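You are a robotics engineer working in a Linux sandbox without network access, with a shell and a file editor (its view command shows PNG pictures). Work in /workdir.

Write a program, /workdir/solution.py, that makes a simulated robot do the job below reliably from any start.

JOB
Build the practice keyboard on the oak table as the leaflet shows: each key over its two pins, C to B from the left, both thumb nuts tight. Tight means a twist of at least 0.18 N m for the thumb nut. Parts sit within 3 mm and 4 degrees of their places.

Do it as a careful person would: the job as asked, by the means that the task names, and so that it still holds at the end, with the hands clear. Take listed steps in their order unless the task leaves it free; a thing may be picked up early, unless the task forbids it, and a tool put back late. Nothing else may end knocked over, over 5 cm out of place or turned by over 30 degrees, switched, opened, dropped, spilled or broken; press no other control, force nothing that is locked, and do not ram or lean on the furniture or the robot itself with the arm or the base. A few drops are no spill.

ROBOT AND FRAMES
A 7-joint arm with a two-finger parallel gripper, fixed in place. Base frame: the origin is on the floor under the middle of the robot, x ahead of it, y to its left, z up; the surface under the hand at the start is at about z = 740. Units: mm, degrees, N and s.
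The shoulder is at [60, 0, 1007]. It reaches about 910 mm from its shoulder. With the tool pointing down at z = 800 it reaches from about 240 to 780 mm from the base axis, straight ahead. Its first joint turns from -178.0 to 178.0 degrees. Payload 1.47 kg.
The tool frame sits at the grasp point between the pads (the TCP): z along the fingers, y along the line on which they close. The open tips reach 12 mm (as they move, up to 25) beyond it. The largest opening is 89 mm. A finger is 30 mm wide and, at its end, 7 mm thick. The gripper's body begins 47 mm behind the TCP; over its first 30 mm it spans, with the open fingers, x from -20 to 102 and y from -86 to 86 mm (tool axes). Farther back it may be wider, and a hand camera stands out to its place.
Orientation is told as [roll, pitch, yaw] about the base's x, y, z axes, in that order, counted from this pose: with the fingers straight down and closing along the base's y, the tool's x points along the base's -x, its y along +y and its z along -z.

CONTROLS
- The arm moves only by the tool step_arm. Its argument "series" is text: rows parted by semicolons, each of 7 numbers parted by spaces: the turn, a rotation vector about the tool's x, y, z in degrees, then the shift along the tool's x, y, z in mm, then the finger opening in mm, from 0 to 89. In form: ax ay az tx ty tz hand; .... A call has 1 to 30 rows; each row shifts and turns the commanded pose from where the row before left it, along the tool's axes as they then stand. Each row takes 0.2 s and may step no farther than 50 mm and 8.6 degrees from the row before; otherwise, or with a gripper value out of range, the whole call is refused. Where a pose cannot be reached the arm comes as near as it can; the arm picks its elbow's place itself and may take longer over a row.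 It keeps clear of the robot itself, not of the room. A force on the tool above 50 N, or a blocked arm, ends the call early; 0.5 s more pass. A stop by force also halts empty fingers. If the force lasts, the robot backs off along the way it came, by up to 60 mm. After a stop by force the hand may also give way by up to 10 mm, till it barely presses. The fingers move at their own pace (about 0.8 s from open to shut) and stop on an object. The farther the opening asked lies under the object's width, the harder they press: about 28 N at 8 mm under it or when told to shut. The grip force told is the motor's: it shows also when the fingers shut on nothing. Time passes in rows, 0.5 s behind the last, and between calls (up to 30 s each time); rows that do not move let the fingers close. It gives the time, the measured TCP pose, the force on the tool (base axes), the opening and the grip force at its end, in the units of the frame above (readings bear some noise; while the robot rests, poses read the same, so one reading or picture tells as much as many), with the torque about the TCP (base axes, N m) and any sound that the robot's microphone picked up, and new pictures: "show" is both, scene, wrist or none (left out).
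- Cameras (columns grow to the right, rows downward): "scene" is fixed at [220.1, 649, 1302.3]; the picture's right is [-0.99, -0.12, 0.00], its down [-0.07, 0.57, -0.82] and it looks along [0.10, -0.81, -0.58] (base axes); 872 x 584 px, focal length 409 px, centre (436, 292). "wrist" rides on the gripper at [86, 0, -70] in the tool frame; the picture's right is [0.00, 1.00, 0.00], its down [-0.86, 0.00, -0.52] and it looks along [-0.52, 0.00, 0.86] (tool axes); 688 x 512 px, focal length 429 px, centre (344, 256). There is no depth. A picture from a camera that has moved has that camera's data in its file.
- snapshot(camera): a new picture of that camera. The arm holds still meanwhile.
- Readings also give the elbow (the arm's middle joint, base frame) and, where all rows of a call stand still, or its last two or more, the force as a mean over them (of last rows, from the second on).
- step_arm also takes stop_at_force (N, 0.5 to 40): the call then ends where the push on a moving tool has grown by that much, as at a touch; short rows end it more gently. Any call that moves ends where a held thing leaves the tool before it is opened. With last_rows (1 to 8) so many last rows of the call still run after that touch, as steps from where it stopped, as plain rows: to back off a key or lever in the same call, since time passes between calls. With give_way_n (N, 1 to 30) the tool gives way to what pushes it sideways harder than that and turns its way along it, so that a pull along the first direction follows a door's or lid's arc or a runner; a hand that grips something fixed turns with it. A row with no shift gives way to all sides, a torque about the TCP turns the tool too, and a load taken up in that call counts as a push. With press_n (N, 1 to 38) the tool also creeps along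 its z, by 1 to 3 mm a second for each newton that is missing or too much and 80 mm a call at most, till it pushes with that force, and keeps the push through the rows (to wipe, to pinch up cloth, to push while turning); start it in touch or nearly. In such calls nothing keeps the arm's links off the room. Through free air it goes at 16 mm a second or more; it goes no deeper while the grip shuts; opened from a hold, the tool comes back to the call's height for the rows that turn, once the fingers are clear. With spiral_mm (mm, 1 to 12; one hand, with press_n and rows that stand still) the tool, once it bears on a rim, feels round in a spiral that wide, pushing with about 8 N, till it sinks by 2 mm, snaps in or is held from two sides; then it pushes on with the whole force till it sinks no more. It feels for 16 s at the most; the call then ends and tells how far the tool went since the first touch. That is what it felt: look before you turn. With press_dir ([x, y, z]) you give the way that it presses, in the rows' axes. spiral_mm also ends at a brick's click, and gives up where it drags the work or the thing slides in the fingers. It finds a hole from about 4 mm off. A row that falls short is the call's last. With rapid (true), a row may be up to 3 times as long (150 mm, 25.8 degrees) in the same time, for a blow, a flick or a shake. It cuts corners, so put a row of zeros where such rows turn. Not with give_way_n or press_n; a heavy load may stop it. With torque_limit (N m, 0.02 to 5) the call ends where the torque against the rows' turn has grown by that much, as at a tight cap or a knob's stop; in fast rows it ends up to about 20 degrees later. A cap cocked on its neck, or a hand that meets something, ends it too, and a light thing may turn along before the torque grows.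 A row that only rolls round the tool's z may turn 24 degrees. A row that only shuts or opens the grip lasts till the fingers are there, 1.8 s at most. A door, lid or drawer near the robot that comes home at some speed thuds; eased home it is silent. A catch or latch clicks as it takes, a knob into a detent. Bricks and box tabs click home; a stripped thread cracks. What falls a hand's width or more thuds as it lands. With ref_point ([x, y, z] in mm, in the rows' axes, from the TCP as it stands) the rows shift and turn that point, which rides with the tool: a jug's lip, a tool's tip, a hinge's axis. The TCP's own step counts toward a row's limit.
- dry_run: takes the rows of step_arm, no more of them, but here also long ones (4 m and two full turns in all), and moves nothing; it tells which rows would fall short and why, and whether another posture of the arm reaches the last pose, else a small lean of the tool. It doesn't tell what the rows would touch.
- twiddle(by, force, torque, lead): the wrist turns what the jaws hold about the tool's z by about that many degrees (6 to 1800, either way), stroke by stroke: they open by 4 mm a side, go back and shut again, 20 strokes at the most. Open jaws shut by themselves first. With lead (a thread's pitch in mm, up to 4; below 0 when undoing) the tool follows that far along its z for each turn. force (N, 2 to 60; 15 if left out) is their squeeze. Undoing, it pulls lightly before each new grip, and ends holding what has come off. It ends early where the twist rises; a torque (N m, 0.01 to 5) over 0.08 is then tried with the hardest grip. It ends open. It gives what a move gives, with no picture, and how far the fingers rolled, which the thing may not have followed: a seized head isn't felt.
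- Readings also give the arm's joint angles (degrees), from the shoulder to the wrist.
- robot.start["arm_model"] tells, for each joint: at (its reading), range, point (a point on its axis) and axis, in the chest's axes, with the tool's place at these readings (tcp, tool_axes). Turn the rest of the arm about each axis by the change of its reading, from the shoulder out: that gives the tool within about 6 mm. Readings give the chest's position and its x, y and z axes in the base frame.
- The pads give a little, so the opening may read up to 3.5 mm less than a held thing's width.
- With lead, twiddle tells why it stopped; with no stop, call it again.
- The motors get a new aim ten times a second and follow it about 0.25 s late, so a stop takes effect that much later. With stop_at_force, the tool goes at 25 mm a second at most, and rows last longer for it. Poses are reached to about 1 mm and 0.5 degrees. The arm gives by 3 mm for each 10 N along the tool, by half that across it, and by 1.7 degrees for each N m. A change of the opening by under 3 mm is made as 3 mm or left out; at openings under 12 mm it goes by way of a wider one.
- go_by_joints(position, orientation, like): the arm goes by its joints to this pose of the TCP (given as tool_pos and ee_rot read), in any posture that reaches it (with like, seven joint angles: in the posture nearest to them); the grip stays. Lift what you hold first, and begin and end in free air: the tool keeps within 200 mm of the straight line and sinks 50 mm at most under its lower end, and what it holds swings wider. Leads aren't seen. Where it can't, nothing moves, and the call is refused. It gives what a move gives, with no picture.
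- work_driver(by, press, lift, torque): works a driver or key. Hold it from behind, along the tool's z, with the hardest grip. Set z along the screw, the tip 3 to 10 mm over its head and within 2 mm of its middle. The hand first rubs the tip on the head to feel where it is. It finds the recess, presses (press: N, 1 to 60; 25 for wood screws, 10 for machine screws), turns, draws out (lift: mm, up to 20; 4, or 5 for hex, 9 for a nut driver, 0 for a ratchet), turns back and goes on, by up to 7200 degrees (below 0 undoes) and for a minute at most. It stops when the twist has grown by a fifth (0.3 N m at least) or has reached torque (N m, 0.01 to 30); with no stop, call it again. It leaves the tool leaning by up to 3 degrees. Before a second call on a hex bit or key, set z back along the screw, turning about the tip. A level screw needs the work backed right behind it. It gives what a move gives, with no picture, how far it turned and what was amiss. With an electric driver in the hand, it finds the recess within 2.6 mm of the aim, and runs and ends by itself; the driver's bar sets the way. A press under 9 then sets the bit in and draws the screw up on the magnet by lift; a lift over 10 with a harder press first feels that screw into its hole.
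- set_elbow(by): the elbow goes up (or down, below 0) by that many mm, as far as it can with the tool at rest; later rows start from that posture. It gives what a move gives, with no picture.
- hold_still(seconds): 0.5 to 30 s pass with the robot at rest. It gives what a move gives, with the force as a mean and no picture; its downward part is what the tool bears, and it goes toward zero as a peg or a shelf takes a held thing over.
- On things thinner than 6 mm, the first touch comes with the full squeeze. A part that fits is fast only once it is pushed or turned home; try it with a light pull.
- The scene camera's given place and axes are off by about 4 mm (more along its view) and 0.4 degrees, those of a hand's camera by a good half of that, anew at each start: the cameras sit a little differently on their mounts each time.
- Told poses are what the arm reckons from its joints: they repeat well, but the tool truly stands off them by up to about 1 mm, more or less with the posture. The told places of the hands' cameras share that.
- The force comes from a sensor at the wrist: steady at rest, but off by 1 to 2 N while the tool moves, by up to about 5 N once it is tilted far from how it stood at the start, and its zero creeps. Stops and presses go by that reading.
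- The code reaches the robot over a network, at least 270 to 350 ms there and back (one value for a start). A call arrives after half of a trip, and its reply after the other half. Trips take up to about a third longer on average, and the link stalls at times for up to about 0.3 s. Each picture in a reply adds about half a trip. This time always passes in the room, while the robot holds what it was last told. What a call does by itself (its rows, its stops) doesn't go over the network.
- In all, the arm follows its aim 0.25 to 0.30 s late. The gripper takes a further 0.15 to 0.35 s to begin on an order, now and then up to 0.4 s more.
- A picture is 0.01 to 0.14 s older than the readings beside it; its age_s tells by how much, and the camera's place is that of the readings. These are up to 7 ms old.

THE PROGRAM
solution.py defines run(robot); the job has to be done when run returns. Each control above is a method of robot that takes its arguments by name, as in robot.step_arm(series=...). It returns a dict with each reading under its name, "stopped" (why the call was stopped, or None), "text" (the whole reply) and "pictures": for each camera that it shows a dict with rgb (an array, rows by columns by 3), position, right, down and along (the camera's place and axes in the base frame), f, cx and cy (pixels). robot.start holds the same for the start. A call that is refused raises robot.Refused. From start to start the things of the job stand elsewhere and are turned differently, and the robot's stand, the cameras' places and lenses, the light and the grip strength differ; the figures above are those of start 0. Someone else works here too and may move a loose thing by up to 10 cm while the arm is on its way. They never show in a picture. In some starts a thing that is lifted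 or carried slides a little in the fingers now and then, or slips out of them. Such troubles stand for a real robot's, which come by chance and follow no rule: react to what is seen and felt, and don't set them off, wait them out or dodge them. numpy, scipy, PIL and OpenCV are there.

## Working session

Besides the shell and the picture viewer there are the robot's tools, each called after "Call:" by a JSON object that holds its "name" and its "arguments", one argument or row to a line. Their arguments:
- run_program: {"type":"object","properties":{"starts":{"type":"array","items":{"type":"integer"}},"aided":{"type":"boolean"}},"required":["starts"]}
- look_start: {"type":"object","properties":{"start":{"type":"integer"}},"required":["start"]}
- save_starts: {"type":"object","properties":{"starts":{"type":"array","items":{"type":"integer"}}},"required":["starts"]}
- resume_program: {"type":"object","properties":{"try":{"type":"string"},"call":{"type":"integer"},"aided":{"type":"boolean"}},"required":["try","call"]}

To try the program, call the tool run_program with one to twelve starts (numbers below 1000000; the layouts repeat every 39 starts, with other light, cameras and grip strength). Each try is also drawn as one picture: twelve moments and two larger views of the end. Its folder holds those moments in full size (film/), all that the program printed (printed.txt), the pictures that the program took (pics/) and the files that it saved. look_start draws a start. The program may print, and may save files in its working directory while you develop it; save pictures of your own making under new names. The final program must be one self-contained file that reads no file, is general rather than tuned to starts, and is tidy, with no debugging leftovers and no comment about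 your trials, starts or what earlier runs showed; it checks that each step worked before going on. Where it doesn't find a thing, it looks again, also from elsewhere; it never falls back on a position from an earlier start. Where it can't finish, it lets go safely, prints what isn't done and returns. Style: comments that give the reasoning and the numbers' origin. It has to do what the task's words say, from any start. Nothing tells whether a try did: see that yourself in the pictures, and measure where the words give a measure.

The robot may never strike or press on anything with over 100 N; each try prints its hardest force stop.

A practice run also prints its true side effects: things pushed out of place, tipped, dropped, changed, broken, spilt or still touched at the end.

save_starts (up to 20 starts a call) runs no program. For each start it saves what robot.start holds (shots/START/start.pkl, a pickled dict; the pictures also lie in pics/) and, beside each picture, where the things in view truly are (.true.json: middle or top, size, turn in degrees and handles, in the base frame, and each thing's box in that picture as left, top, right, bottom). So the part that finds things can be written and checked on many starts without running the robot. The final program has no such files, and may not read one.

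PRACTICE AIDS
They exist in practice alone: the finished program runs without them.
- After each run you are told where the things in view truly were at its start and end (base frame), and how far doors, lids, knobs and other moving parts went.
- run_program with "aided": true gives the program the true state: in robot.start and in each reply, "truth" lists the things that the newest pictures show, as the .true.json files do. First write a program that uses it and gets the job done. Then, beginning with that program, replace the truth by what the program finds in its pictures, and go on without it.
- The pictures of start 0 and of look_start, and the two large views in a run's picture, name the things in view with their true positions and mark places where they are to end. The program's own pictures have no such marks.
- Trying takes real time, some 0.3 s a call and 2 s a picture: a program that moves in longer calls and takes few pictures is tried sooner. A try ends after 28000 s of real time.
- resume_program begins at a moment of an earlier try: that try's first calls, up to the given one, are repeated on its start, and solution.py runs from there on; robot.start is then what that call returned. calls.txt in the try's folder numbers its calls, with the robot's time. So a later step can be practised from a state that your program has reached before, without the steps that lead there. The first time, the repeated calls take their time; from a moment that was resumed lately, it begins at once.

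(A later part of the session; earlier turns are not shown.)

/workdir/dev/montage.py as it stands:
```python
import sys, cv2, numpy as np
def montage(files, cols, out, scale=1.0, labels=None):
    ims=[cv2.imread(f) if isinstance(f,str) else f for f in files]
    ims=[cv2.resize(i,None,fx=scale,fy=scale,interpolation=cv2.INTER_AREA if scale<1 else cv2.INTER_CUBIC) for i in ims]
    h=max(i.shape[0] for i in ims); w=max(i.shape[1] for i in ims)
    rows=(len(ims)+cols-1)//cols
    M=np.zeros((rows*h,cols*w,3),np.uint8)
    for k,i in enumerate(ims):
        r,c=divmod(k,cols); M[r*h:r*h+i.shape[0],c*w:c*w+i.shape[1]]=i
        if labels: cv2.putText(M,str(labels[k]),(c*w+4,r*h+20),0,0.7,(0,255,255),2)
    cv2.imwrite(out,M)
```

View /workdir/view/m1.png

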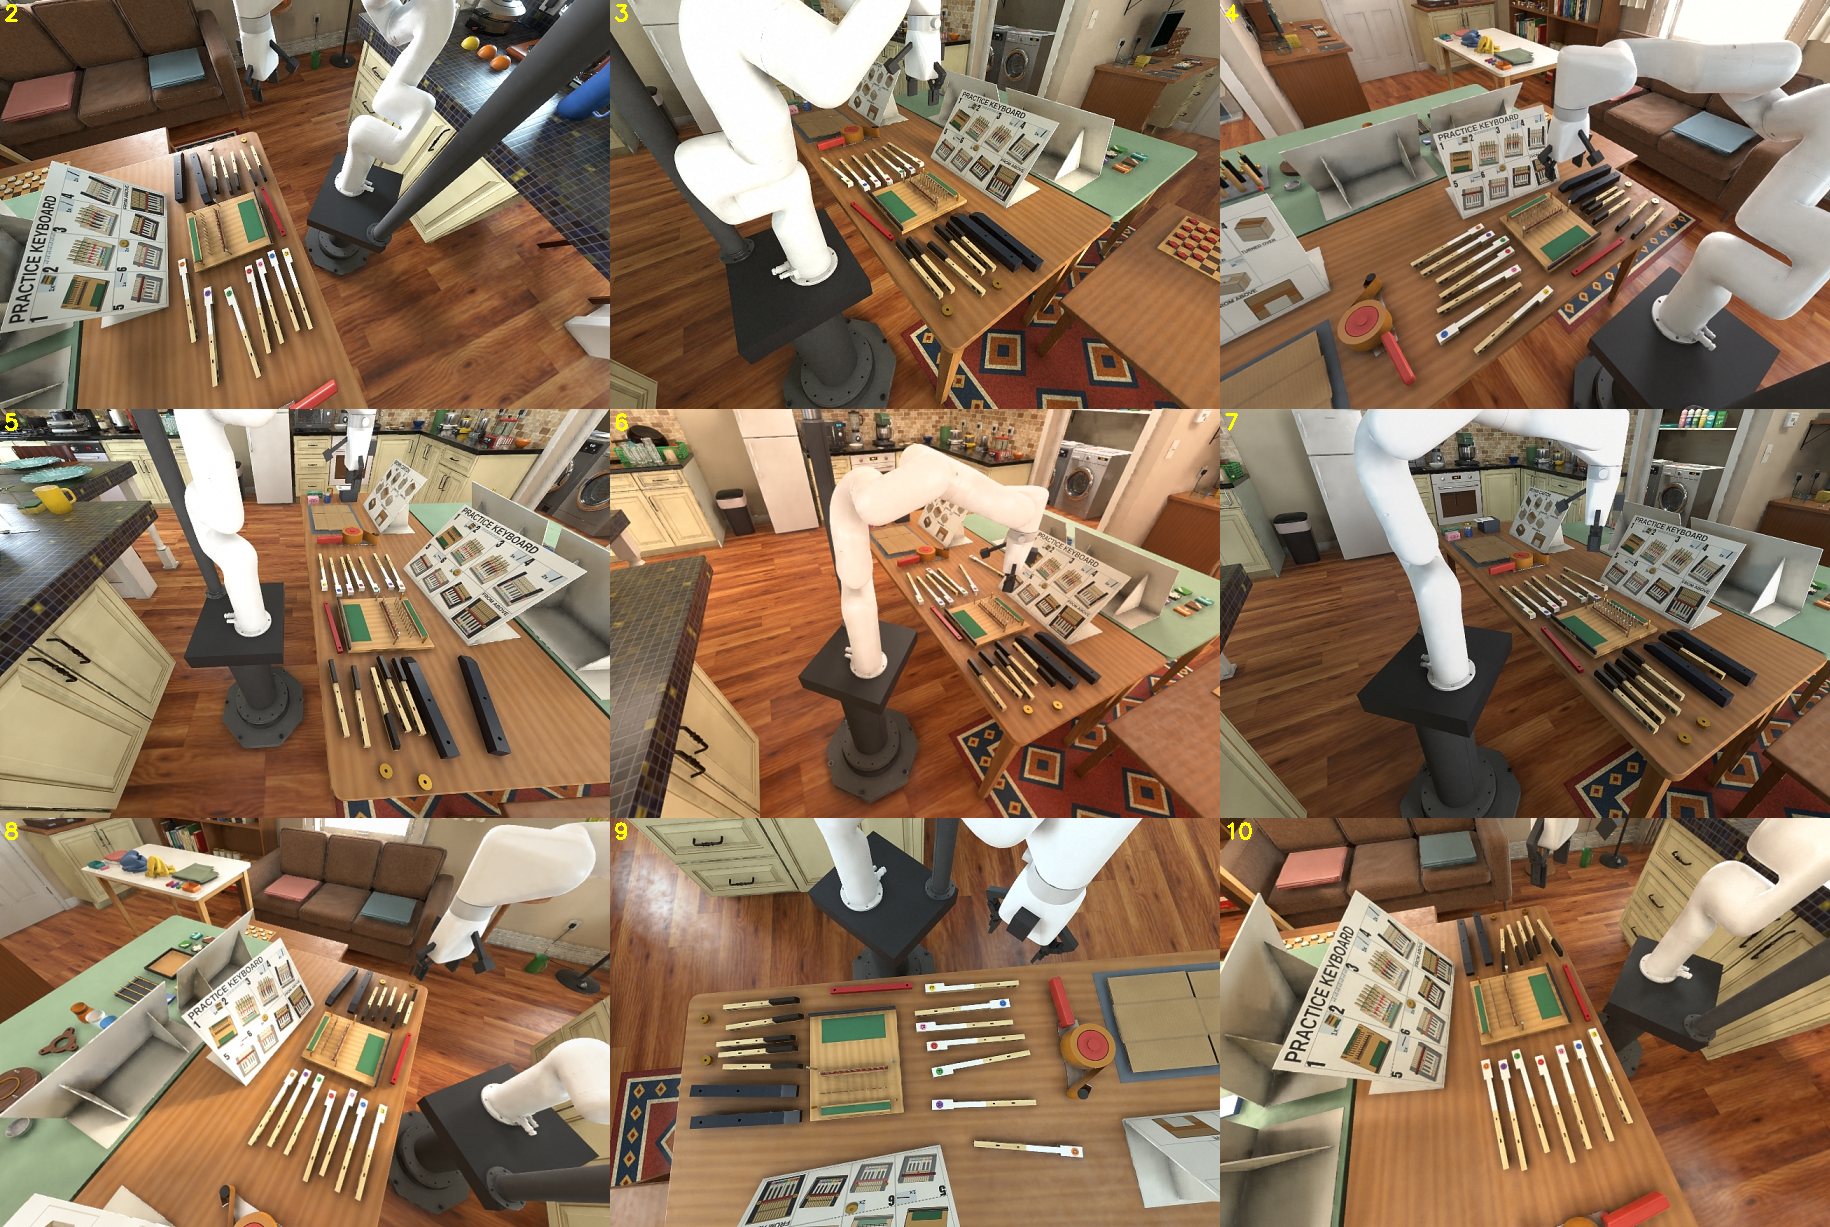

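View /workdir/view/m2.png

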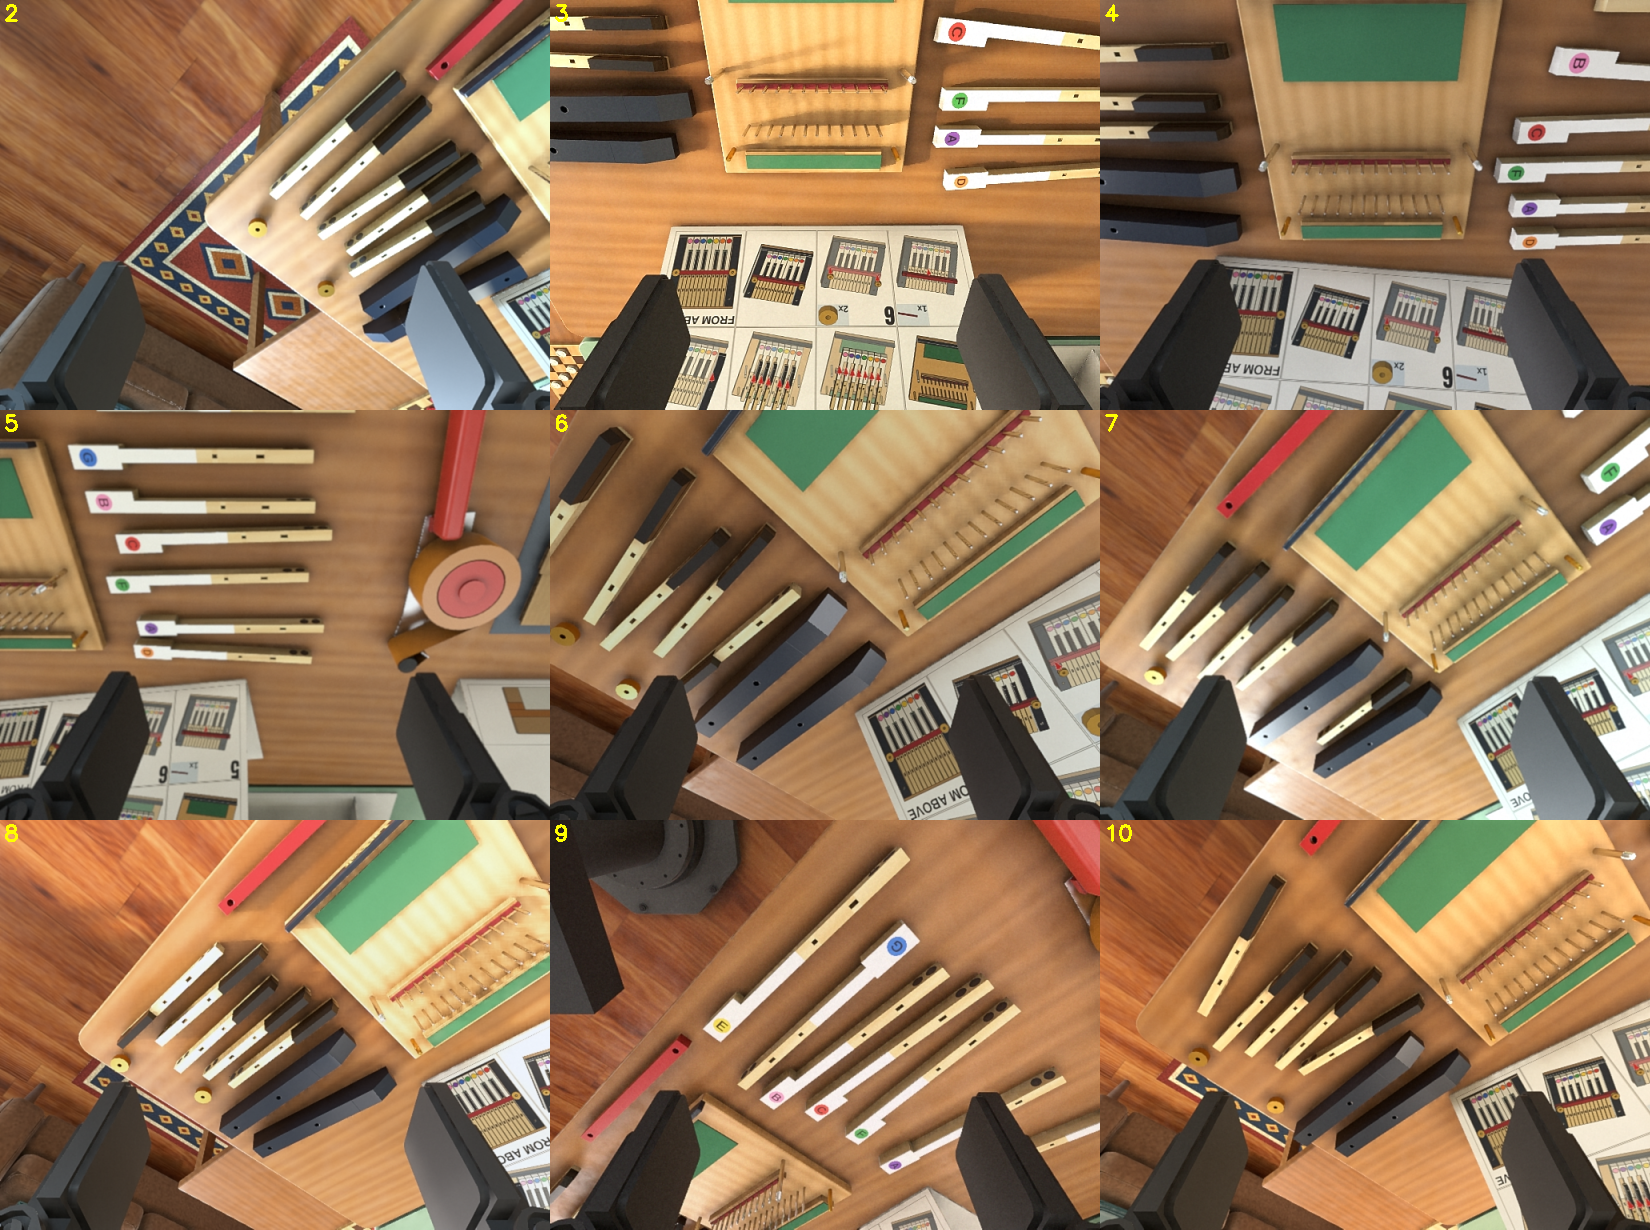

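```bash
cd /workdir; cat > dev/stats.py <<'E'
import json,pickle,numpy as np
for s in range(39):
    d=pickle.load(open(f'shots/{s}/start.pkl','rb'))
    t=json.load(open(f'shots/{s}/pics/000_scene.true.json'))['things']
    sc=d['pictures']['scene']; w=d['pictures']['wrist']
    print(s,d['tool_pos'],d['ee_rot'],'sc',sc['position'].round(0),sc['f'],sc['rgb'].shape[:2],'w',w['f'],w['rgb'].shape[:2],'ch',d['chest position'])
    print('   ',' '.join(f"{x['name'].replace(' dot key','').replace(' key','').replace('end ','').replace('thumb ','')[:3]}({x['centre'][0]:.0f},{x['centre'][1]:.0f},{x['yaw']:.0f})"+('T%d'%x['tilt'] if x['tilt'] else '') for x in t), 'z',t[0]['foot_top_z'][0])
E
python3 dev/stats.py
```

```text
0 [309.2, -374.5, 1026.6] [0.0, 0.0, -0.1] sc [ 220.  649. 1302.] 408.7 (584, 872) w 429.3 (512, 688) ch [-0.2, -0.2, 1007.1]
    red(475,216,0) ora(734,240,168) yel(302,186,1) gre(527,177,3) blu(350,213,2) pur(602,241,6) pin(412,238,-1) sha(321,-345,-173) sha(367,-345,-178) sha(412,-353,179) sha(448,-317,178) sha(506,-338,178) blo(574,-339,-179) blo(629,-364,2) key(314,-114,-84) nut(345,-516,115) z 740.0
1 [371.9, 227.5, 1071.7] [0.0, 0.0, 0.1] sc [  50.  500. 1462.] 366.2 (584, 872) w 429.3 (512, 688) ch [0.0, -0.1, 1007.2]
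    red(479,404,-4) ora(669,419,-8) yel(306,432,-4) gre(540,416,0) blu(376,403,-3) pur(599,435,2) pin(424,412,1) sha(322,-148,174) sha(363,-126,-180) sha(399,-144,178) sha(447,-131,-172) sha(492,-126,-180) blo(542,-148,-178) blo(608,-153,-6) key(307,164,-87) nut(314,-293,-100) z 740.0
2 [391.4, -1.5, 1064.2] [0.0, 0.0, 0.0] sc [  50.  500. 1462.] 292.2 (584, 872) w 429.3 (512, 688) ch [0.0, 0.1, 1006.9]
    red(189,546,42) ora(398,609,46) yel(99,444,44) gre(202,617,51) blu(139,469,45) pur(277,657,40) pin(163,509,45) sha(451,63,-134) sha(480,99,-131) sha(522,133,-140) sha(544,169,-135) sha(590,183,-140) blo(630,222,-132) blo(715,247,40) key(295,237,-41) nut(576,-27,-107) z 740.0
3 [473.8, 82.3, 1088.8] [0.0, 0.0, 0.0] sc [  51. -499. 1302.] 362.6 (584, 872) w 429.3 (512, 688) ch [-0.0, 0.0, 1007.2]
    red(430,328,-6) ora(584,368,4) yel(276,403,7) gre(489,345,0) blu(330,345,0) pur(534,345,0) pin(376,344,-1) sha(281,-171,180) sha(313,-176,-180) sha(361,-223,-175) sha(411,-182,-180) sha(447,-190,178) blo(494,-196,-180) blo(543,-227,178) key(265,65,-82) nut(270,-305,146) z 740.0
4 [456.9, 72.3, 1025.4] [0.0, 0.0, 0.0] sc [  51.  500. 1462.] 394.6 (584, 872) w 429.3 (512, 688) ch [-0.0, -0.1, 1006.9]
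    red(490,347,2) ora(630,372,2) yel(309,339,5) gre(537,335,1) blu(380,396,179) pur(583,361,1) pin(434,370,-4) sha(307,-216,-174) sha(361,-202,-173) sha(419,-162,-179) sha(463,-181,180) sha(492,-176,-180) blo(541,-205,177) blo(604,-217,174) key(315,17,89) nut(357,-330,88) z 740.0
5 [422.9, 326.1, 1072.0] [0.0, 0.0, 0.0] sc [ 220. -499. 1302.] 306.1 (584, 872) w 429.3 (512, 688) ch [-0.1, -0.0, 1007.0]
    red(469,267,2) ora(638,253,-3) yel(327,278,0) gre(523,242,1) blu(380,240,0) pur(590,266,0) pin(425,245,0) sha(311,-270,-177) sha(363,-293,177) sha(421,-302,0) sha(456,-267,-176) sha(492,-276,-180) blo(531,-298,180) blo(672,-301,165) key(331,-32,-85) nut(386,-438,-73) z 740.0
6 [450.3, 287.4, 994.7] [0.0, 0.0, 0.0] sc [ 400. -499. 1462.] 374.3 (584, 872) w 429.3 (512, 688) ch [-0.1, -0.0, 1006.9]
    red(159,576,-130) ora(349,802,-127) yel(51,477,36) gre(207,595,45) blu(131,477,45) pur(276,651,30) pin(163,509,45) sha(451,50,-137) sha(487,104,-132) sha(531,118,-140) sha(534,168,-134) sha(592,186,42) blo(628,216,-133) blo(697,264,-134) key(255,291,-43) nut(582,-1,-16) z 740.0
7 [384.4, 257.8, 1054.5] [0.0, 0.0, 0.0] sc [ 400. -499. 1302.] 414.0 (584, 872) w 429.3 (512, 688) ch [0.1, -0.1, 1007.2]
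    red(219,525,41) ora(350,673,51) yel(117,404,47) gre(280,564,45) blu(171,420,46) pur(336,582,44) pin(195,472,44) sha(505,21,-136) sha(525,53,-139) sha(559,82,-136) sha(577,134,-137) sha(691,235,-134) blo(662,165,-138) blo(739,254,-137) key(327,177,-50) nut(629,-56,-82) z 740.0
8 [374.3, 183.4, 1076.0] [0.0, 0.0, 0.0] sc [  51.  650. 1462.] 326.8 (584, 872) w 429.3 (512, 688) ch [0.2, 0.1, 1007.1]
    red(177,566,49) ora(293,668,42) yel(88,445,46) gre(245,588,44) blu(124,491,46) pur(275,622,45) pin(163,509,45) sha(488,43,42) sha(489,95,-138) sha(533,111,-135) sha(547,151,-136) sha(563,187,-137) blo(634,193,-137) blo(691,253,-144) key(305,206,-49) nut(595,-43,138) z 740.0
9 [68.8, 463.8, 991.4] [0.0, 0.0, 0.0] sc [ 400.  500. 1462.] 399.3 (584, 872) w 429.3 (512, 688) ch [-0.0, 0.1, 1007.0]
    red(209,535,45) ora(332,777,-144) yel(90,433,45) gre(243,578,50) blu(159,452,-134) pur(316,640,42) pin(189,483,44) sha(490,33,-134) sha(519,78,-131) sha(568,98,-135) sha(583,122,-135) sha(602,159,-140) blo(669,172,-140) blo(711,225,-137) key(269,228,-46) nut(617,-56,-84) z 740.0
10 [404.8, 223.0, 1066.2] [0.0, 0.1, 0.0] sc [ 220.  650. 1302.] 292.2 (584, 872) w 429.3 (512, 688) ch [-0.0, -0.0, 1007.0]
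    red(180,576,45) ora(299,658,45) yel(86,430,44) gre(241,591,47) blu(113,488,42) pur(261,637,44) pin(148,525,43) sha(452,65,-127) sha(515,82,-136) sha(524,122,-135) sha(546,158,-135) sha(569,201,-145) blo(664,194,-134) blo(692,259,-136) key(269,234,-46) nut(605,-21,53) z 740.0
11 [204.2, 470.6, 1046.3] [0.0, 0.0, 0.0] sc [ 400. -499. 1302.] 422.8 (584, 872) w 429.3 (512, 688) ch [-0.0, 0.0, 1006.9]
    red(100,640,49) ora(283,829,166) yel(-32,536,-137) gre(158,677,46) blu(39,536,43) pur(209,690,45) pin(93,562,45) sha(370,148,42) sha(465,132,-138) sha(444,201,-135) sha(493,233,-136) sha(508,259,-135) blo(576,248,-133) blo(629,332,-138) key(218,326,-47) nut(484,18,-124) z 740.0
12 [337.2, -343.6, 1056.8] [0.0, 0.0, 0.0] sc [  51.  500. 1462.] 382.1 (584, 872) w 429.3 (512, 688) ch [-0.1, 0.1, 1007.2]
    red(484,235,4) ora(730,323,121) yel(334,263,3) gre(545,227,0) blu(380,245,0) pur(584,245,0) pin(426,233,-1) sha(310,-263,-179) sha(371,-259,178) sha(410,-263,-175) sha(449,-276,-180) sha(491,-272,-179) blo(536,-296,-176) blo(711,-320,95) key(312,7,-86) nut(315,-433,138) z 740.0
13 [347.6, 160.5, 1018.8] [0.0, 0.0, 0.0] sc [ 400.  500. 1462.] 404.9 (584, 872) w 429.3 (512, 688) ch [0.0, 0.0, 1006.9]
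    red(142,619,48) ora(336,805,155) yel(34,498,45) gre(142,688,47) blu(59,547,44) pur(207,698,42) pin(86,606,47) sha(394,128,-145) sha(427,164,-137) sha(453,195,-130) sha(485,236,-134) sha(518,252,-133) blo(551,281,-137) blo(631,362,-129) key(225,297,-48) nut(525,66,-134) z 740.0
14 [397.8, 137.0, 1036.2] [0.1, 0.1, 0.0] sc [ 400.  650. 1462.] 331.0 (584, 872) w 429.3 (512, 688) ch [-0.0, -0.1, 1006.9]
    red(203,535,43) ora(378,766,-92) yel(120,414,47) gre(227,578,45) blu(119,487,48) pur(265,654,42) pin(177,498,44) sha(484,52,-133) sha(501,90,-133) sha(510,137,-138) sha(567,143,-139) sha(582,207,-134) blo(636,205,-135) blo(742,265,33) key(299,218,-48) nut(612,-2,-47) z 740.0
15 [439.6, 256.0, 1056.0] [0.0, 0.0, 0.0] sc [ 220.  500. 1302.] 292.2 (584, 872) w 429.3 (512, 688) ch [0.1, -0.0, 1007.2]
    red(169,597,43) ora(326,820,-178) yel(35,472,41) gre(208,625,45) blu(78,511,47) pur(250,668,38) pin(114,573,47) sha(425,72,-137) sha(488,98,-128) sha(478,178,-133) sha(541,176,46) sha(550,221,-133) blo(595,250,-137) blo(669,270,53) key(261,262,-48) nut(526,-27,114) z 740.0
16 [231.5, 287.8, 1065.3] [-0.1, 0.0, 0.0] sc [  50. -649. 1302.] 354.0 (584, 872) w 429.3 (512, 688) ch [0.2, -0.0, 1007.1]
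    red(485,326,1) ora(639,345,-2) yel(319,378,4) gre(532,351,0) blu(370,374,-1) pur(586,346,3) pin(424,391,-2) sha(299,-154,-178) sha(336,-155,-176) sha(398,-192,169) sha(454,-195,179) sha(493,-191,176) blo(542,-224,-177) blo(601,-227,180) key(313,81,86) nut(307,-347,-80) z 740.0
17 [419.4, 70.6, 1044.9] [0.0, 0.0, 0.0] sc [  50.  650. 1302.] 292.2 (584, 872) w 429.3 (512, 688) ch [-0.1, -0.0, 1007.0]
    red(249,637,45) ora(380,774,49) yel(130,546,44) gre(298,672,42) blu(201,548,45) pur(340,709,46) pin(252,575,44) sha(516,142,-129) sha(543,176,-132) sha(588,218,-136) sha(619,228,-135) sha(664,235,48) blo(701,269,-138) blo(760,315,-136) key(337,325,-42) nut(632,64,-138) z 740.0
18 [400.5, 176.5, 1067.1] [0.0, 0.0, 0.0] sc [ 400.  500. 1462.] 347.4 (584, 872) w 429.3 (512, 688) ch [-0.0, -0.2, 1007.1]
    red(232,579,43) ora(347,745,40) yel(129,466,36) gre(257,632,44) blu(166,512,45) pur(304,674,45) pin(186,551,44) sha(495,91,-126) sha(523,132,-135) sha(550,166,-139) sha(581,194,-134) sha(615,230,51) blo(688,243,-136) blo(745,274,-140) key(325,264,-51) nut(628,7,156) z 740.0
19 [439.0, 18.6, 1059.7] [0.0, 0.0, 0.1] sc [  50.  499. 1462.] 374.2 (584, 872) w 429.3 (512, 688) ch [0.1, 0.1, 1007.0]
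    red(429,249,5) ora(591,256,-2) yel(282,222,-2) gre(489,245,0) blu(330,245,0) pur(538,230,-3) pin(375,245,0) sha(267,-266,-180) sha(310,-258,180) sha(355,-272,172) sha(402,-292,-178) sha(452,-289,-179) blo(502,-321,-177) blo(578,-313,176) key(272,-30,-90) nut(329,-401,99) z 740.0
20 [460.1, 43.7, 989.9] [-0.1, 0.1, 0.0] sc [ 221.  649. 1302.] 439.7 (584, 872) w 429.3 (512, 688) ch [0.2, 0.0, 1007.1]
    red(489,236,1) ora(638,233,-2) yel(315,283,5) gre(539,245,0) blu(373,235,4) pur(594,239,1) pin(437,302,176) sha(317,-293,-169) sha(367,-259,179) sha(403,-269,-179) sha(451,-273,179) sha(492,-300,-174) blo(695,-321,10) blo(594,-309,171) key(304,-4,-95) nut(307,-425,64) z 740.0
21 [448.5, -115.8, 1045.3] [0.1, -0.1, 0.1] sc [ 221.  499. 1302.] 330.6 (584, 872) w 429.3 (512, 688) ch [0.2, 0.0, 1007.0]
    red(501,311,0) ora(671,293,-9) yel(331,284,3) gre(544,308,0) blu(384,312,0) pur(613,283,-1) pin(436,361,-174) sha(313,-295,-175) sha(363,-213,-173) sha(421,-237,-180) sha(449,-226,-180) sha(487,-225,176) blo(539,-242,-178) blo(672,-233,-141) key(315,32,-94) nut(372,-352,66) z 740.0
22 [423.3, 90.9, 1038.2] [0.1, -0.1, -0.1] sc [  50.  649. 1302.] 415.6 (584, 872) w 429.3 (512, 688) ch [0.2, -0.1, 1006.9]
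    red(468,301,-3) ora(682,247,3) yel(303,322,0) gre(524,276,4) blu(367,323,-7) pur(621,297,-2) pin(421,296,0) sha(316,-233,-177) sha(362,-211,-178) sha(415,-225,177) sha(461,-262,-176) sha(492,-226,-180) blo(551,-285,178) blo(675,-192,174) key(325,2,-87) nut(344,-370,95) z 740.0
23 [370.7, 125.0, 1091.3] [-0.1, 0.0, 0.1] sc [ 400. -649. 1462.] 360.0 (584, 872) w 429.3 (512, 688) ch [-0.2, -0.1, 1007.0]
    red(214,555,46) ora(313,680,49) yel(99,410,-130) gre(274,560,45) blu(146,466,47) pur(314,606,45) pin(213,477,51) sha(500,7,-127) sha(538,47,-139) sha(544,105,-132) sha(577,122,-136) sha(636,122,-130) blo(711,157,-144) blo(742,261,-140) key(327,185,-48) nut(608,-84,-133) z 740.0
24 [411.4, -209.9, 1078.0] [0.0, 0.0, 0.0] sc [  50. -499. 1302.] 383.3 (584, 872) w 429.3 (512, 688) ch [-0.1, -0.1, 1007.2]
    red(481,342,-7) ora(664,300,-2) yel(340,380,-1) gre(537,326,0) blu(382,350,0) pur(610,326,2) pin(423,356,-1) sha(316,-197,-178) sha(353,-205,-176) sha(403,-196,-178) sha(437,-196,180) sha(482,-199,-175) blo(537,-209,178) blo(666,-198,-177) key(301,64,-86) nut(304,-343,41) z 740.0
25 [452.3, -99.1, 1046.5] [0.0, 0.0, 0.0] sc [ 400.  649. 1302.] 352.5 (584, 872) w 429.3 (512, 688) ch [-0.1, 0.0, 1007.0]
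    red(486,400,-174) ora(660,375,5) yel(297,348,6) gre(539,345,0) blu(368,393,8) pur(581,381,-1) pin(432,347,1) sha(314,-174,-180) sha(353,-165,-179) sha(406,-219,173) sha(462,-184,179) sha(512,-195,180) blo(552,-230,179) blo(636,-202,-166) key(308,95,-91) nut(326,-313,77) z 740.0
26 [405.0, 38.1, 1039.7] [0.0, 0.0, 0.1] sc [ 220. -649. 1302.] 407.5 (584, 872) w 429.3 (512, 688) ch [-0.1, 0.0, 1007.1]
    red(487,388,4) ora(711,477,177) yel(308,392,-12) gre(542,400,0) blu(379,412,-2) pur(595,430,4) pin(429,393,2) sha(283,-55,-177) sha(334,-158,171) sha(401,-120,170) sha(452,-118,179) sha(498,-117,-177) blo(548,-166,-178) blo(625,-137,178) key(326,123,-88) nut(359,-302,86) z 740.0
27 [356.1, 124.0, 1091.6] [0.0, 0.0, 0.0] sc [ 400.  500. 1462.] 312.6 (584, 872) w 429.3 (512, 688) ch [-0.1, 0.0, 1007.0]
    red(216,597,49) ora(338,696,45) yel(111,474,39) gre(271,629,50) blu(143,536,43) pur(311,657,45) pin(198,544,45) sha(482,106,-131) sha(543,129,-136) sha(566,157,-131) sha(591,196,-135) sha(663,206,-135) blo(677,252,-138) blo(730,325,-128) key(301,301,-48) nut(636,10,-7) z 740.0
28 [424.5, -184.8, 1007.3] [-0.1, 0.0, 0.2] sc [  50. -649. 1462.] 437.0 (584, 872) w 429.3 (512, 688) ch [0.0, 0.1, 1007.0]
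    red(486,302,-1) ora(712,361,154) yel(341,354,0) gre(539,295,0) blu(380,295,0) pur(607,308,4) pin(444,330,0) sha(319,-250,174) sha(365,-214,-176) sha(406,-231,-177) sha(450,-236,178) sha(497,-223,178) blo(546,-252,-177) blo(598,-283,180) key(299,80,-80) nut(381,-364,119) z 740.0
29 [452.7, 98.5, 989.5] [-0.1, 0.0, 0.0] sc [  53.  498. 1300.] 442.6 (584, 872) w 429.3 (512, 688) ch [0.1, -0.0, 1007.1]
    red(487,423,4) ora(771,391,99) yel(315,382,4) gre(539,395,0) blu(370,389,5) pur(602,377,-7) pin(432,397,-3) sha(323,-131,178) sha(363,-126,-180) sha(396,-108,180) sha(453,-109,-176) sha(492,-126,-180) blo(537,-138,178) blo(623,-135,-176) key(298,122,-91) nut(330,-287,37) z 740.0
30 [391.8, -356.6, 1002.5] [0.0, 0.0, 0.1] sc [  50.  500. 1462.] 324.9 (584, 872) w 429.3 (512, 688) ch [-0.2, -0.0, 1007.0]
    red(490,286,-2) ora(651,298,-13) yel(334,283,4) gre(538,301,0) blu(380,295,0) pur(584,295,0) pin(429,286,2) sha(324,-224,-7) sha(367,-236,-180) sha(402,-221,-180) sha(455,-211,175) sha(502,-217,-175) blo(547,-254,-180) blo(735,-245,127) key(322,25,-82) nut(323,-386,82) z 740.0
31 [338.4, -392.7, 1049.3] [0.0, 0.1, 0.0] sc [  50. -499. 1302.] 348.7 (584, 872) w 429.3 (512, 688) ch [-0.1, 0.1, 1007.1]
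    red(426,176,1) ora(602,242,8) yel(267,251,-5) gre(491,191,0) blu(328,180,1) pur(534,195,0) pin(375,187,-4) sha(268,-323,174) sha(313,-326,-180) sha(359,-360,176) sha(396,-329,179) sha(437,-319,177) blo(488,-356,-178) blo(605,-358,-177) key(279,-58,-88) nut(303,-486,-27) z 740.0
32 [444.2, 126.9, 1000.1] [-0.1, 0.1, 0.1] sc [  50. -649. 1462.] 392.4 (584, 872) w 429.3 (512, 688) ch [-0.1, 0.1, 1007.0]
    red(490,231,3) ora(663,274,0) yel(330,233,-5) gre(538,242,0) blu(380,245,0) pur(594,269,-7) pin(425,245,0) sha(323,-281,-176) sha(365,-268,178) sha(413,-294,179) sha(447,-266,-178) sha(491,-317,177) blo(552,-323,-176) blo(633,-318,-174) key(307,-37,-90) nut(357,-440,86) z 740.0
33 [502.0, 14.6, 1044.4] [-0.1, 0.0, 0.0] sc [ 220.  500. 1462.] 314.3 (584, 872) w 429.3 (512, 688) ch [-0.0, 0.1, 1007.2]
    red(235,568,-134) ora(355,789,-144) yel(170,425,43) gre(307,570,48) blu(180,490,47) pur(341,649,57) pin(243,491,45) sha(560,37,-135) sha(549,108,-138) sha(587,135,-141) sha(627,167,-135) sha(640,196,-136) blo(713,184,-136) blo(839,384,147) key(380,217,-46) nut(629,-80,-134) z 740.0
34 [473.2, 210.5, 987.8] [0.0, 0.0, 0.0] sc [  50. -649. 1462.] 452.9 (584, 872) w 429.3 (512, 688) ch [-0.0, 0.1, 1007.0]
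    red(489,371,176) ora(632,303,2) yel(323,324,0) gre(539,295,0) blu(369,288,0) pur(584,296,2) pin(420,294,1) sha(304,-211,177) sha(349,-216,-177) sha(403,-252,177) sha(443,-213,-177) sha(496,-210,179) blo(540,-247,178) blo(622,-246,-178) key(331,19,-90) nut(356,-395,-101) z 740.0
35 [336.2, -327.5, 991.4] [0.0, 0.0, 0.0] sc [ 220.  649. 1302.] 360.8 (584, 872) w 429.3 (512, 688) ch [0.0, 0.0, 1007.0]
    red(489,186,-3) ora(641,185,-1) yel(322,177,9) gre(541,221,2) blu(380,195,0) pur(590,211,2) pin(435,181,-2) sha(309,-312,174) sha(358,-347,-180) sha(398,-337,-178) sha(436,-317,-176) sha(483,-312,-180) blo(538,-381,-177) blo(738,-403,-96) key(319,-85,-88) nut(358,-488,-118) z 740.0
36 [455.7, 75.8, 1036.6] [-0.2, -0.1, 0.2] sc [  51.  650. 1302.] 292.2 (584, 872) w 429.3 (512, 688) ch [0.0, -0.0, 1007.2]
    red(185,659,44) ora(357,746,45) yel(71,521,38) gre(231,674,44) blu(129,547,48) pur(284,731,37) pin(153,620,49) sha(457,137,-135) sha(521,151,-137) sha(518,198,-135) sha(547,248,-131) sha(600,255,40) blo(636,276,-135) blo(723,344,-161) key(280,314,-55) nut(422,114,24) z 740.0
37 [321.9, 281.6, 1022.8] [0.0, -0.2, 0.2] sc [  51. -499. 1302.] 437.4 (584, 872) w 429.3 (512, 688) ch [-0.0, -0.1, 1006.9]
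    red(429,403,178) ora(598,407,2) yel(273,457,-174) gre(478,375,-4) blu(330,395,0) pur(530,401,3) pin(375,395,0) sha(247,-142,177) sha(322,-111,177) sha(356,-126,-180) sha(403,-108,-178) sha(449,-111,-180) blo(500,-178,178) blo(571,-154,-178) key(248,184,-92) nut(439,-265,177) z 740.0
38 [407.7, 218.5, 1046.5] [0.0, 0.0, 0.0] sc [ 221. -500. 1302.] 299.1 (584, 872) w 429.3 (512, 688) ch [0.2, 0.0, 1007.0]
    red(484,344,178) ora(649,285,-5) yel(335,282,-3) gre(535,333,-2) blu(380,295,0) pur(584,295,0) pin(430,328,-2) sha(328,-269,178) sha(363,-226,-180) sha(399,-257,-178) sha(448,-237,-7) sha(492,-226,-180) blo(536,-251,-178) blo(636,-255,163) key(326,-36,-92) nut(287,-355,-23) z 740.0
```

```bash
cd /workdir; cat > dev/lib0.py <<'E'
import numpy as np, cv2, pickle, time
from scipy.spatial.transform import Rotation as Rot
R0=np.diag([-1.,1.,-1.])
def rot_of(rpy): return Rot.from_euler('xyz',rpy,degrees=True).as_matrix()@R0
def rpy_of(R): return Rot.from_matrix(R@R0.T).as_euler('xyz',degrees=True)
class Arm:
    def __init__(s,robot):
        s.robot=robot; s.r=robot.start; s.hand=89.; s.n=0
        s.sync()
    def sync(s):
        s.p=np.array(s.r['tool_pos'],float); s.R=rot_of(s.r['ee_rot'])
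    def rows(s,p,R,hand=None,step=45,turn=8):
        if hand is not None: s.hand=hand
        p=np.array(p,float)
        rv=Rot.from_matrix(s.R.T@R).as_rotvec(degrees=True)
        n=int(max(1,np.ceil(np.linalg.norm(p-s.p)/step),np.ceil(np.linalg.norm(rv)/turn)))
        d=(p-s.p)/n; out=[]; Rk=s.R; dR=Rot.from_rotvec(rv/n,degrees=True).as_matrix()
        for k in range(n):
            t=Rk.T@d
            out.append(' '.join('%.3f'%v for v in (*(rv/n),*t,s.hand))); Rk=Rk@dR
        s.p=p; s.R=R
        return out
    def go(s,p,R,hand=None,show='none',step=45,turn=8,**kw):
        rows=s.rows(p,R,hand,step,turn)
        while rows:
            s.r=s.robot.step_arm(series='; '.join(rows[:30]),show=show if len(rows)<=30 else 'none',**kw); rows=rows[30:]
        print('go',np.round(p,1),rpy_of(R).round(1),'->',s.r['tool_pos'],s.r['ee_rot'],s.r['wrist_force'],s.r['width'],s.r['stopped'],s.r['joint angles'])
        return s.r
    def snap(s,name,cam='wrist'):
        r=s.robot.snapshot(camera=cam)
        pickle.dump(r,open(name+'.pkl','wb'))
        return r
def cam_pose(campos,yaw,tilt):
    """tool pose that puts the camera at campos looking 'tilt' degrees ahead of straight down"""
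    R=rot_of([0,31.1-tilt,yaw])
    return np.array(campos)-R@np.array([86,0,-70.]),R
E
cat > dev/e1.py <<'E'
def run(robot):
    a=Arm(robot)
    print(robot.start.get('truth'))
    for i,(cp,yaw,tilt) in enumerate([((480,-40,1100),0,20),((560,-40,1050),0,55),((600,-130,1000),0,55),((600,60,1000),0,55),((600,-130,940),0,55),((600,60,940),0,55),((480,-40,1000),0,10),((520,-40,950),0,10),((420,-40,950),0,10)]):
        p,R=cam_pose(cp,yaw,tilt)
        a.go(p,R)
        r=a.snap('v%d'%i)
        if i==0: print(r['text']); print(r.keys()); print(r.get('truth'))
E
cat dev/lib0.py dev/e1.py > solution.py
python3 - <<'E'
import json,numpy as np
c=json.load(open('/workdir/start0/pics/000_scene.json'))
def ray(u,v): return np.array(c['along'])+(u-c['cx'])/c['f']*np.array(c['right'])+(v-c['cy'])/c['f']*np.array(c['down'])
P=np.array(c['position'])
for u,v in [(232,345),(145,340),(278,330),(405,336),(418,275),(312,270)]:
    r=ray(u,v); print(P+r*(745-P[2])/r[2])
for z in (900,950,1000):
  print([ (P+ray(u,v)*(z-P[2])/ray(u,v)[2]).round() for u,v in [(102,224),(239,150)]])
E
```

```text
[694.6475302   98.31823114 745.        ]
[876.98627298 105.09947819 745.        ]
[623.32734026  43.88662465 745.        ]
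[357.27482226  31.17869082 745.        ]
[ 366.02288396 -198.3988817   745.        ]
[ 637.9412926  -189.67059512  745.        ]
[array([1054.,  -86.,  900.]), array([1035., -648.,  900.])]
[array([951.,   6., 950.]), array([ 934., -487.,  950.])]
[array([ 847.,   97., 1000.]), array([ 832., -326., 1000.])]
```

Call:
{"name": "run_program", "arguments": {
  "starts": [0],
  "aided": true
}}

```text
start 0: the program ran to its end; ended at 23 s after 18 calls; force stops 0; side effects: none; picture: runs/004_start0/film.png
truly, at the start (base frame, mm): red dot key middle [475.0, 216.0, 749.0], turned 0.0 degrees; orange dot key middle [734.0, 240.0, 749.0], turned 168.0 degrees; yellow dot key middle [302.0, 186.0, 749.0], turned 1.0 degrees; green dot key middle [527.0, 177.0, 749.0], turned 3.0 degrees; blue dot key middle [350.0, 213.0, 749.0], turned 2.0 degrees; purple dot key middle [602.0, 241.0, 749.0], turned 6.0 degrees; pink dot key middle [412.0, 238.0, 749.0], turned -1.0 degrees; sharp key middle [321.0, -345.0, 755.0], turned -173.0 degrees; sharp key middle [367.0, -345.0, 755.0], turned -178.0 degrees; sharp key middle [412.0, -353.0, 755.0], turned 179.0 degrees; sharp key middle [448.0, -317.0, 755.0], turned 178.0 degrees; sharp key middle [506.0, -338.0, 755.0], turned 178.0 degrees; end block middle [574.0, -339.0, 756.0], turned -179.0 degrees; end block middle [629.0, -364.0, 756.0], turned 2.0 degrees; key rail middle [314.0, -114.0, 747.0], turned -84.0 degrees; thumb nut middle [345.0, -516.0, 747.0], turned 115.0 degrees
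truly, at the end (base frame, mm): red dot key middle [475.0, 216.0, 749.0], turned 0.0 degrees; orange dot key middle [734.0, 240.0, 749.0], turned 168.0 degrees; yellow dot key middle [302.0, 186.0, 749.0], turned 1.0 degrees; green dot key middle [527.0, 177.0, 749.0], turned 3.0 degrees; blue dot key middle [350.0, 213.0, 749.0], turned 2.0 degrees; purple dot key middle [602.0, 241.0, 749.0], turned 6.0 degrees; pink dot key middle [412.0, 238.0, 749.0], turned -1.0 degrees; sharp key middle [321.0, -345.0, 755.0], turned -173.0 degrees; sharp key middle [367.0, -345.0, 755.0], turned -178.0 degrees; sharp key middle [412.0, -353.0, 755.0], turned 179.0 degrees; sharp key middle [448.0, -317.0, 755.0], turned 178.0 degrees; sharp key middle [506.0, -338.0, 755.0], turned 178.0 degrees; end block middle [574.0, -339.0, 756.0], turned -179.0 degrees; key rail middle [314.0, -114.0, 747.0], turned -84.0 degrees; thumb nut middle [345.0, -516.0, 747.0], turned 115.0 degrees; thumb nut middle [502.0, -481.0, 747.0], turned 142.0 degrees
, -345.0, 755.0], 'size': [12.0, 198.0, 30.0], 'yaw': -173.0, 'tilt': 0, 'foot_top_z': [740.0, 770.0]}, {'name': 'sharp key', 'centre': [367.0, -345.0, 755.0], 'size': [12.0, 198.0, 30.0], 'yaw': -178.0, 'tilt': 0, 'foot_top_z': [740.0, 770.0]}, {'name': 'sharp key', 'centre': [412.0, -353.0, 755.0], 'size': [12.0, 198.0, 30.0], 'yaw': 179.0, 'tilt': 0, 'foot_top_z': [740.0, 770.0]}, {'name': 'sharp key', 'centre': [448.0, -317.0, 755.0], 'size': [12.0, 198.0, 30.0], 'yaw': 178.0, 'tilt': 0, 'foot_top_z': [740.0, 770.0]}, {'name': 'sharp key', 'centre': [506.0, -338.0, 755.0], 'size': [12.0, 198.0, 30.0], 'yaw': 178.0, 'tilt': 0, 'foot_top_z': [740.0, 770.0]}, {'name': 'end block', 'centre': [574.0, -339.0, 756.0], 'size': [28.0, 250.0,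 32.0], 'yaw': -179.0, 'tilt': 0, 'foot_top_z': [740.0, 772.0]}, {'name': 'end block', 'centre': [629.0, -364.0, 756.0], 'size': [28.0, 250.0, 32.0], 'yaw': 2.0, 'tilt': 0, 'foot_top_z': [740.0, 772.0]}, {'name': 'key rail', 'centre': [314.0, -114.0, 747.0], 'size': [222.0, 15.0, 14.0], 'yaw': -84.0, 'tilt': 0, 'foot_top_z': [740.0, 754.0]}, {'name': 'thumb nut', 'centre': [345.0, -516.0, 747.0], 'size': [26.0, 26.0, 14.0], 'yaw': 115.0, 'tilt': 0, 'foot_top_z': [740.0, 754.0]}]
go [ 667.   -40.  1020.8] [  0.  -23.9   0. ] -> [667.4, -40.1, 1021.0] [-0.1, -23.9, -0.1] [-0.1, -0.2, 0.2] 88.9 None [0.0, 8.6, -4.4, 106.1, 3.4, 41.4, 173.8]
go [ 707.  -130.   970.8] [  0.  -23.9   0. ] -> [707.5, -129.8, 971.1] [0.0, -24.0, -0.1] [-0.1, 0.1, 0.4] 88.9 None [-7.5, 21.2, -5.7, 97.2, 11.4, 38.7, 160.2]
go [707.   60.  970.8] [  0.  -23.9   0. ] -> [707.7, 59.5, 971.0] [0.0, -24.1, -0.1] [-0.2, -0.3, 0.0] 88.9 None [36.4, 22.5, -34.9, 100.2, 16.5, 37.8, 175.5]
go [ 707.  -130.   910.8] [  0.  -23.9   0. ] -> [707.3, -129.2, 910.4] [0.1, -24.0, 0.0] [0.6, 0.0, 0.7] 88.9 None [12.9, 28.4, -28.8, 100.3, 32.2, 34.1, 146.1]
go [707.   60.  910.8] [  0.  -23.9   0. ] -> [706.7, 59.9, 910.0] [-0.1, -24.1, -0.1] [-0.1, 0.0, 0.2] 88.9 None [35.8, 27.1, -33.3, 104.4, 22.3, 29.9, 171.5]
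go [535.  -40.  903.7] [ 0.  21.1  0. ] -> [535.2, -39.6, 903.9] [0.1, 21.2, 0.1] [0.1, 0.0, -0.1] 88.9 None [27.3, 26.4, -37.8, 96.9, 12.2, 83.3, 165.8]
go [575.  -40.  853.7] [ 0.  21.1  0. ] -> [575.6, -40.0, 853.5] [0.1, 21.3, 0.1] [0.4, -0.1, -0.2] 88.9 None [22.5, 37.9, -34.7, 88.2, 17.0, 81.8, 164.0]
go [475.  -40.  853.7] [ 0.  21.1  0. ] -> [475.0, -39.4, 853.3] [0.1, 21.1, 0.2] [0.1, -0.2, -0.4] 88.9 None [32.2, 18.7, -39.5, 116.1, 9.5, 70.8, 167.0]
```

```bash
cd /workdir; ls -R runs/004_start0 | head -70; cut -c1-300 runs/004_start0/printed.txt; cat runs/004_start0/calls.txt | cut -c1-200; cd dev; python3 -c "
from montage import *
import glob
f=sorted(glob.glob('../runs/004_start0/pics/*wrist.png'));print(f)
montage([cv2.imread(x)[::-1,::-1].copy() for x in f[-9:-3]],3,'../view/m1.png',1.0)
"
```

```text
runs/004_start0:
calls.txt
film
film.png
pics
printed.txt
solution.py
v0.pkl
v1.pkl
v2.pkl
v3.pkl
v4.pkl
v5.pkl
v6.pkl
v7.pkl
v8.pkl

runs/004_start0/film:
00_0s.png
01_0s.png
02_5s.png
03_5s.png
04_10s.png
05_10s.png
06_16s.png
07_16s.png
08_21s.png
09_21s.png
10_23s.png
11_23s.png

runs/004_start0/pics:
000_scene.json
000_scene.png
000_wrist.json
000_wrist.png
002_wrist.json
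002_wrist.png
005_wrist.json
005_wrist.png
007_wrist.json
007_wrist.png
010_wrist.json
010_wrist.png
012_wrist.json
012_wrist.png
014_wrist.json
014_wrist.png
017_wrist.json
017_wrist.png
019_wrist.json
019_wrist.png
022_wrist.json
022_wrist.png
[{'name': 'red dot key', 'centre': [475.0, 216.0, 749.0], 'size': [22.0, 250.0, 18.0], 'yaw': 0.0, 'tilt': 0, 'foot_top_z': [740.0, 758.0]}, {'name': 'orange dot key', 'centre': [734.0, 240.0, 749.0], 'size': [22.0, 250.0, 18.0], 'yaw': 168.0, 'tilt': 0, 'foot_top_z': [740.0, 758.0]}, {'name': 'yell
go [ 550.9  -40.  1014.8] [ 0.  11.1  0. ] -> [550.6, -40.0, 1014.8] [-0.2, 11.2, -0.3] [0.0, -0.3, -0.6] 88.9 None [0.0, 12.5, -4.8, 91.9, -0.1, 86.8, 175.5]
taken
dict_keys(['stopped', 'text', 'taken', 'truth', 'pictures'])
[{'name': 'red dot key', 'centre': [475.0, 216.0, 749.0], 'size': [22.0, 250.0, 18.0], 'yaw': 0.0, 'tilt': 0, 'foot_top_z': [740.0, 758.0]}, {'name': 'orange dot key', 'centre': [734.0, 240.0, 749.0], 'size': [22.0, 250.0, 18.0], 'yaw': 168.0, 'tilt': 0, 'foot_top_z': [740.0, 758.0]}, {'name': 'yell
go [ 667.   -40.  1020.8] [  0.  -23.9   0. ] -> [667.4, -40.1, 1021.0] [-0.1, -23.9, -0.1] [-0.1, -0.2, 0.2] 88.9 None [0.0, 8.6, -4.4, 106.1, 3.4, 41.4, 173.8]
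go [ 707.  -130.   970.8] [  0.  -23.9   0. ] -> [707.5, -129.8, 971.1] [0.0, -24.0, -0.1] [-0.1, 0.1, 0.4] 88.9 None [-7.5, 21.2, -5.7, 97.2, 11.4, 38.7, 160.2]
go [707.   60.  970.8] [  0.  -23.9   0. ] -> [707.7, 59.5, 971.0] [0.0, -24.1, -0.1] [-0.2, -0.3, 0.0] 88.9 None [36.4, 22.5, -34.9, 100.2, 16.5, 37.8, 175.5]
go [ 707.  -130.   910.8] [  0.  -23.9   0. ] -> [707.3, -129.2, 910.4] [0.1, -24.0, 0.0] [0.6, 0.0, 0.7] 88.9 None [12.9, 28.4, -28.8, 100.3, 32.2, 34.1, 146.1]
go [707.   60.  910.8] [  0.  -23.9   0. ] -> [706.7, 59.9, 910.0] [-0.1, -24.1, -0.1] [-0.1, 0.0, 0.2] 88.9 None [35.8, 27.1, -33.3, 104.4, 22.3, 29.9, 171.5]
go [535.  -40.  903.7] [ 0.  21.1  0. ] -> [535.2, -39.6, 903.9] [0.1, 21.2, 0.1] [0.1, 0.0, -0.1] 88.9 None [27.3, 26.4, -37.8, 96.9, 12.2, 83.3, 165.8]
go [575.  -40.  853.7] [ 0.  21.1  0. ] -> [575.6, -40.0, 853.5] [0.1, 21.3, 0.1] [0.4, -0.1, -0.2] 88.9 None [22.5, 37.9, -34.7, 88.2, 17.0, 81.8, 164.0]
go [475.  -40.  853.7] [ 0.  21.1  0. ] -> [475.0, -39.4, 853.3] [0.1, 21.1, 0.2] [0.1, -0.2, -0.4] 88.9 None [32.2, 18.7, -39.5, 116.1, 9.5, 70.8, 167.0]
1 2.8 s step_arm
2 3.2 s snapshot
3 5.3 s step_arm
4 5.6 s snapshot
5 7.2 s step_arm
6 7.6 s snapshot
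7 10.5 s step_arm
8 10.8 s snapshot
9 12.9 s step_arm
10 13.2 s snapshot
11 15.4 s step_arm
12 15.8 s snapshot
13 18.9 s step_arm
14 19.2 s snapshot
15 20.6 s step_arm
16 21.0 s snapshot
17 22.8 s step_arm
18 23.1 s snapshot
['../runs/004_start0/pics/000_wrist.png', '../runs/004_start0/pics/002_wrist.png', '../runs/004_start0/pics/005_wrist.png', '../runs/004_start0/pics/007_wrist.png', '../runs/004_start0/pics/010_wrist.png', '../runs/004_start0/pics/012_wrist.png', '../runs/004_start0/pics/014_wrist.png', '../runs/004_start0/pics/017_wrist.png', '../runs/004_start0/pics/019_wrist.png', '../runs/004_start0/pics/022_wrist.png']
```

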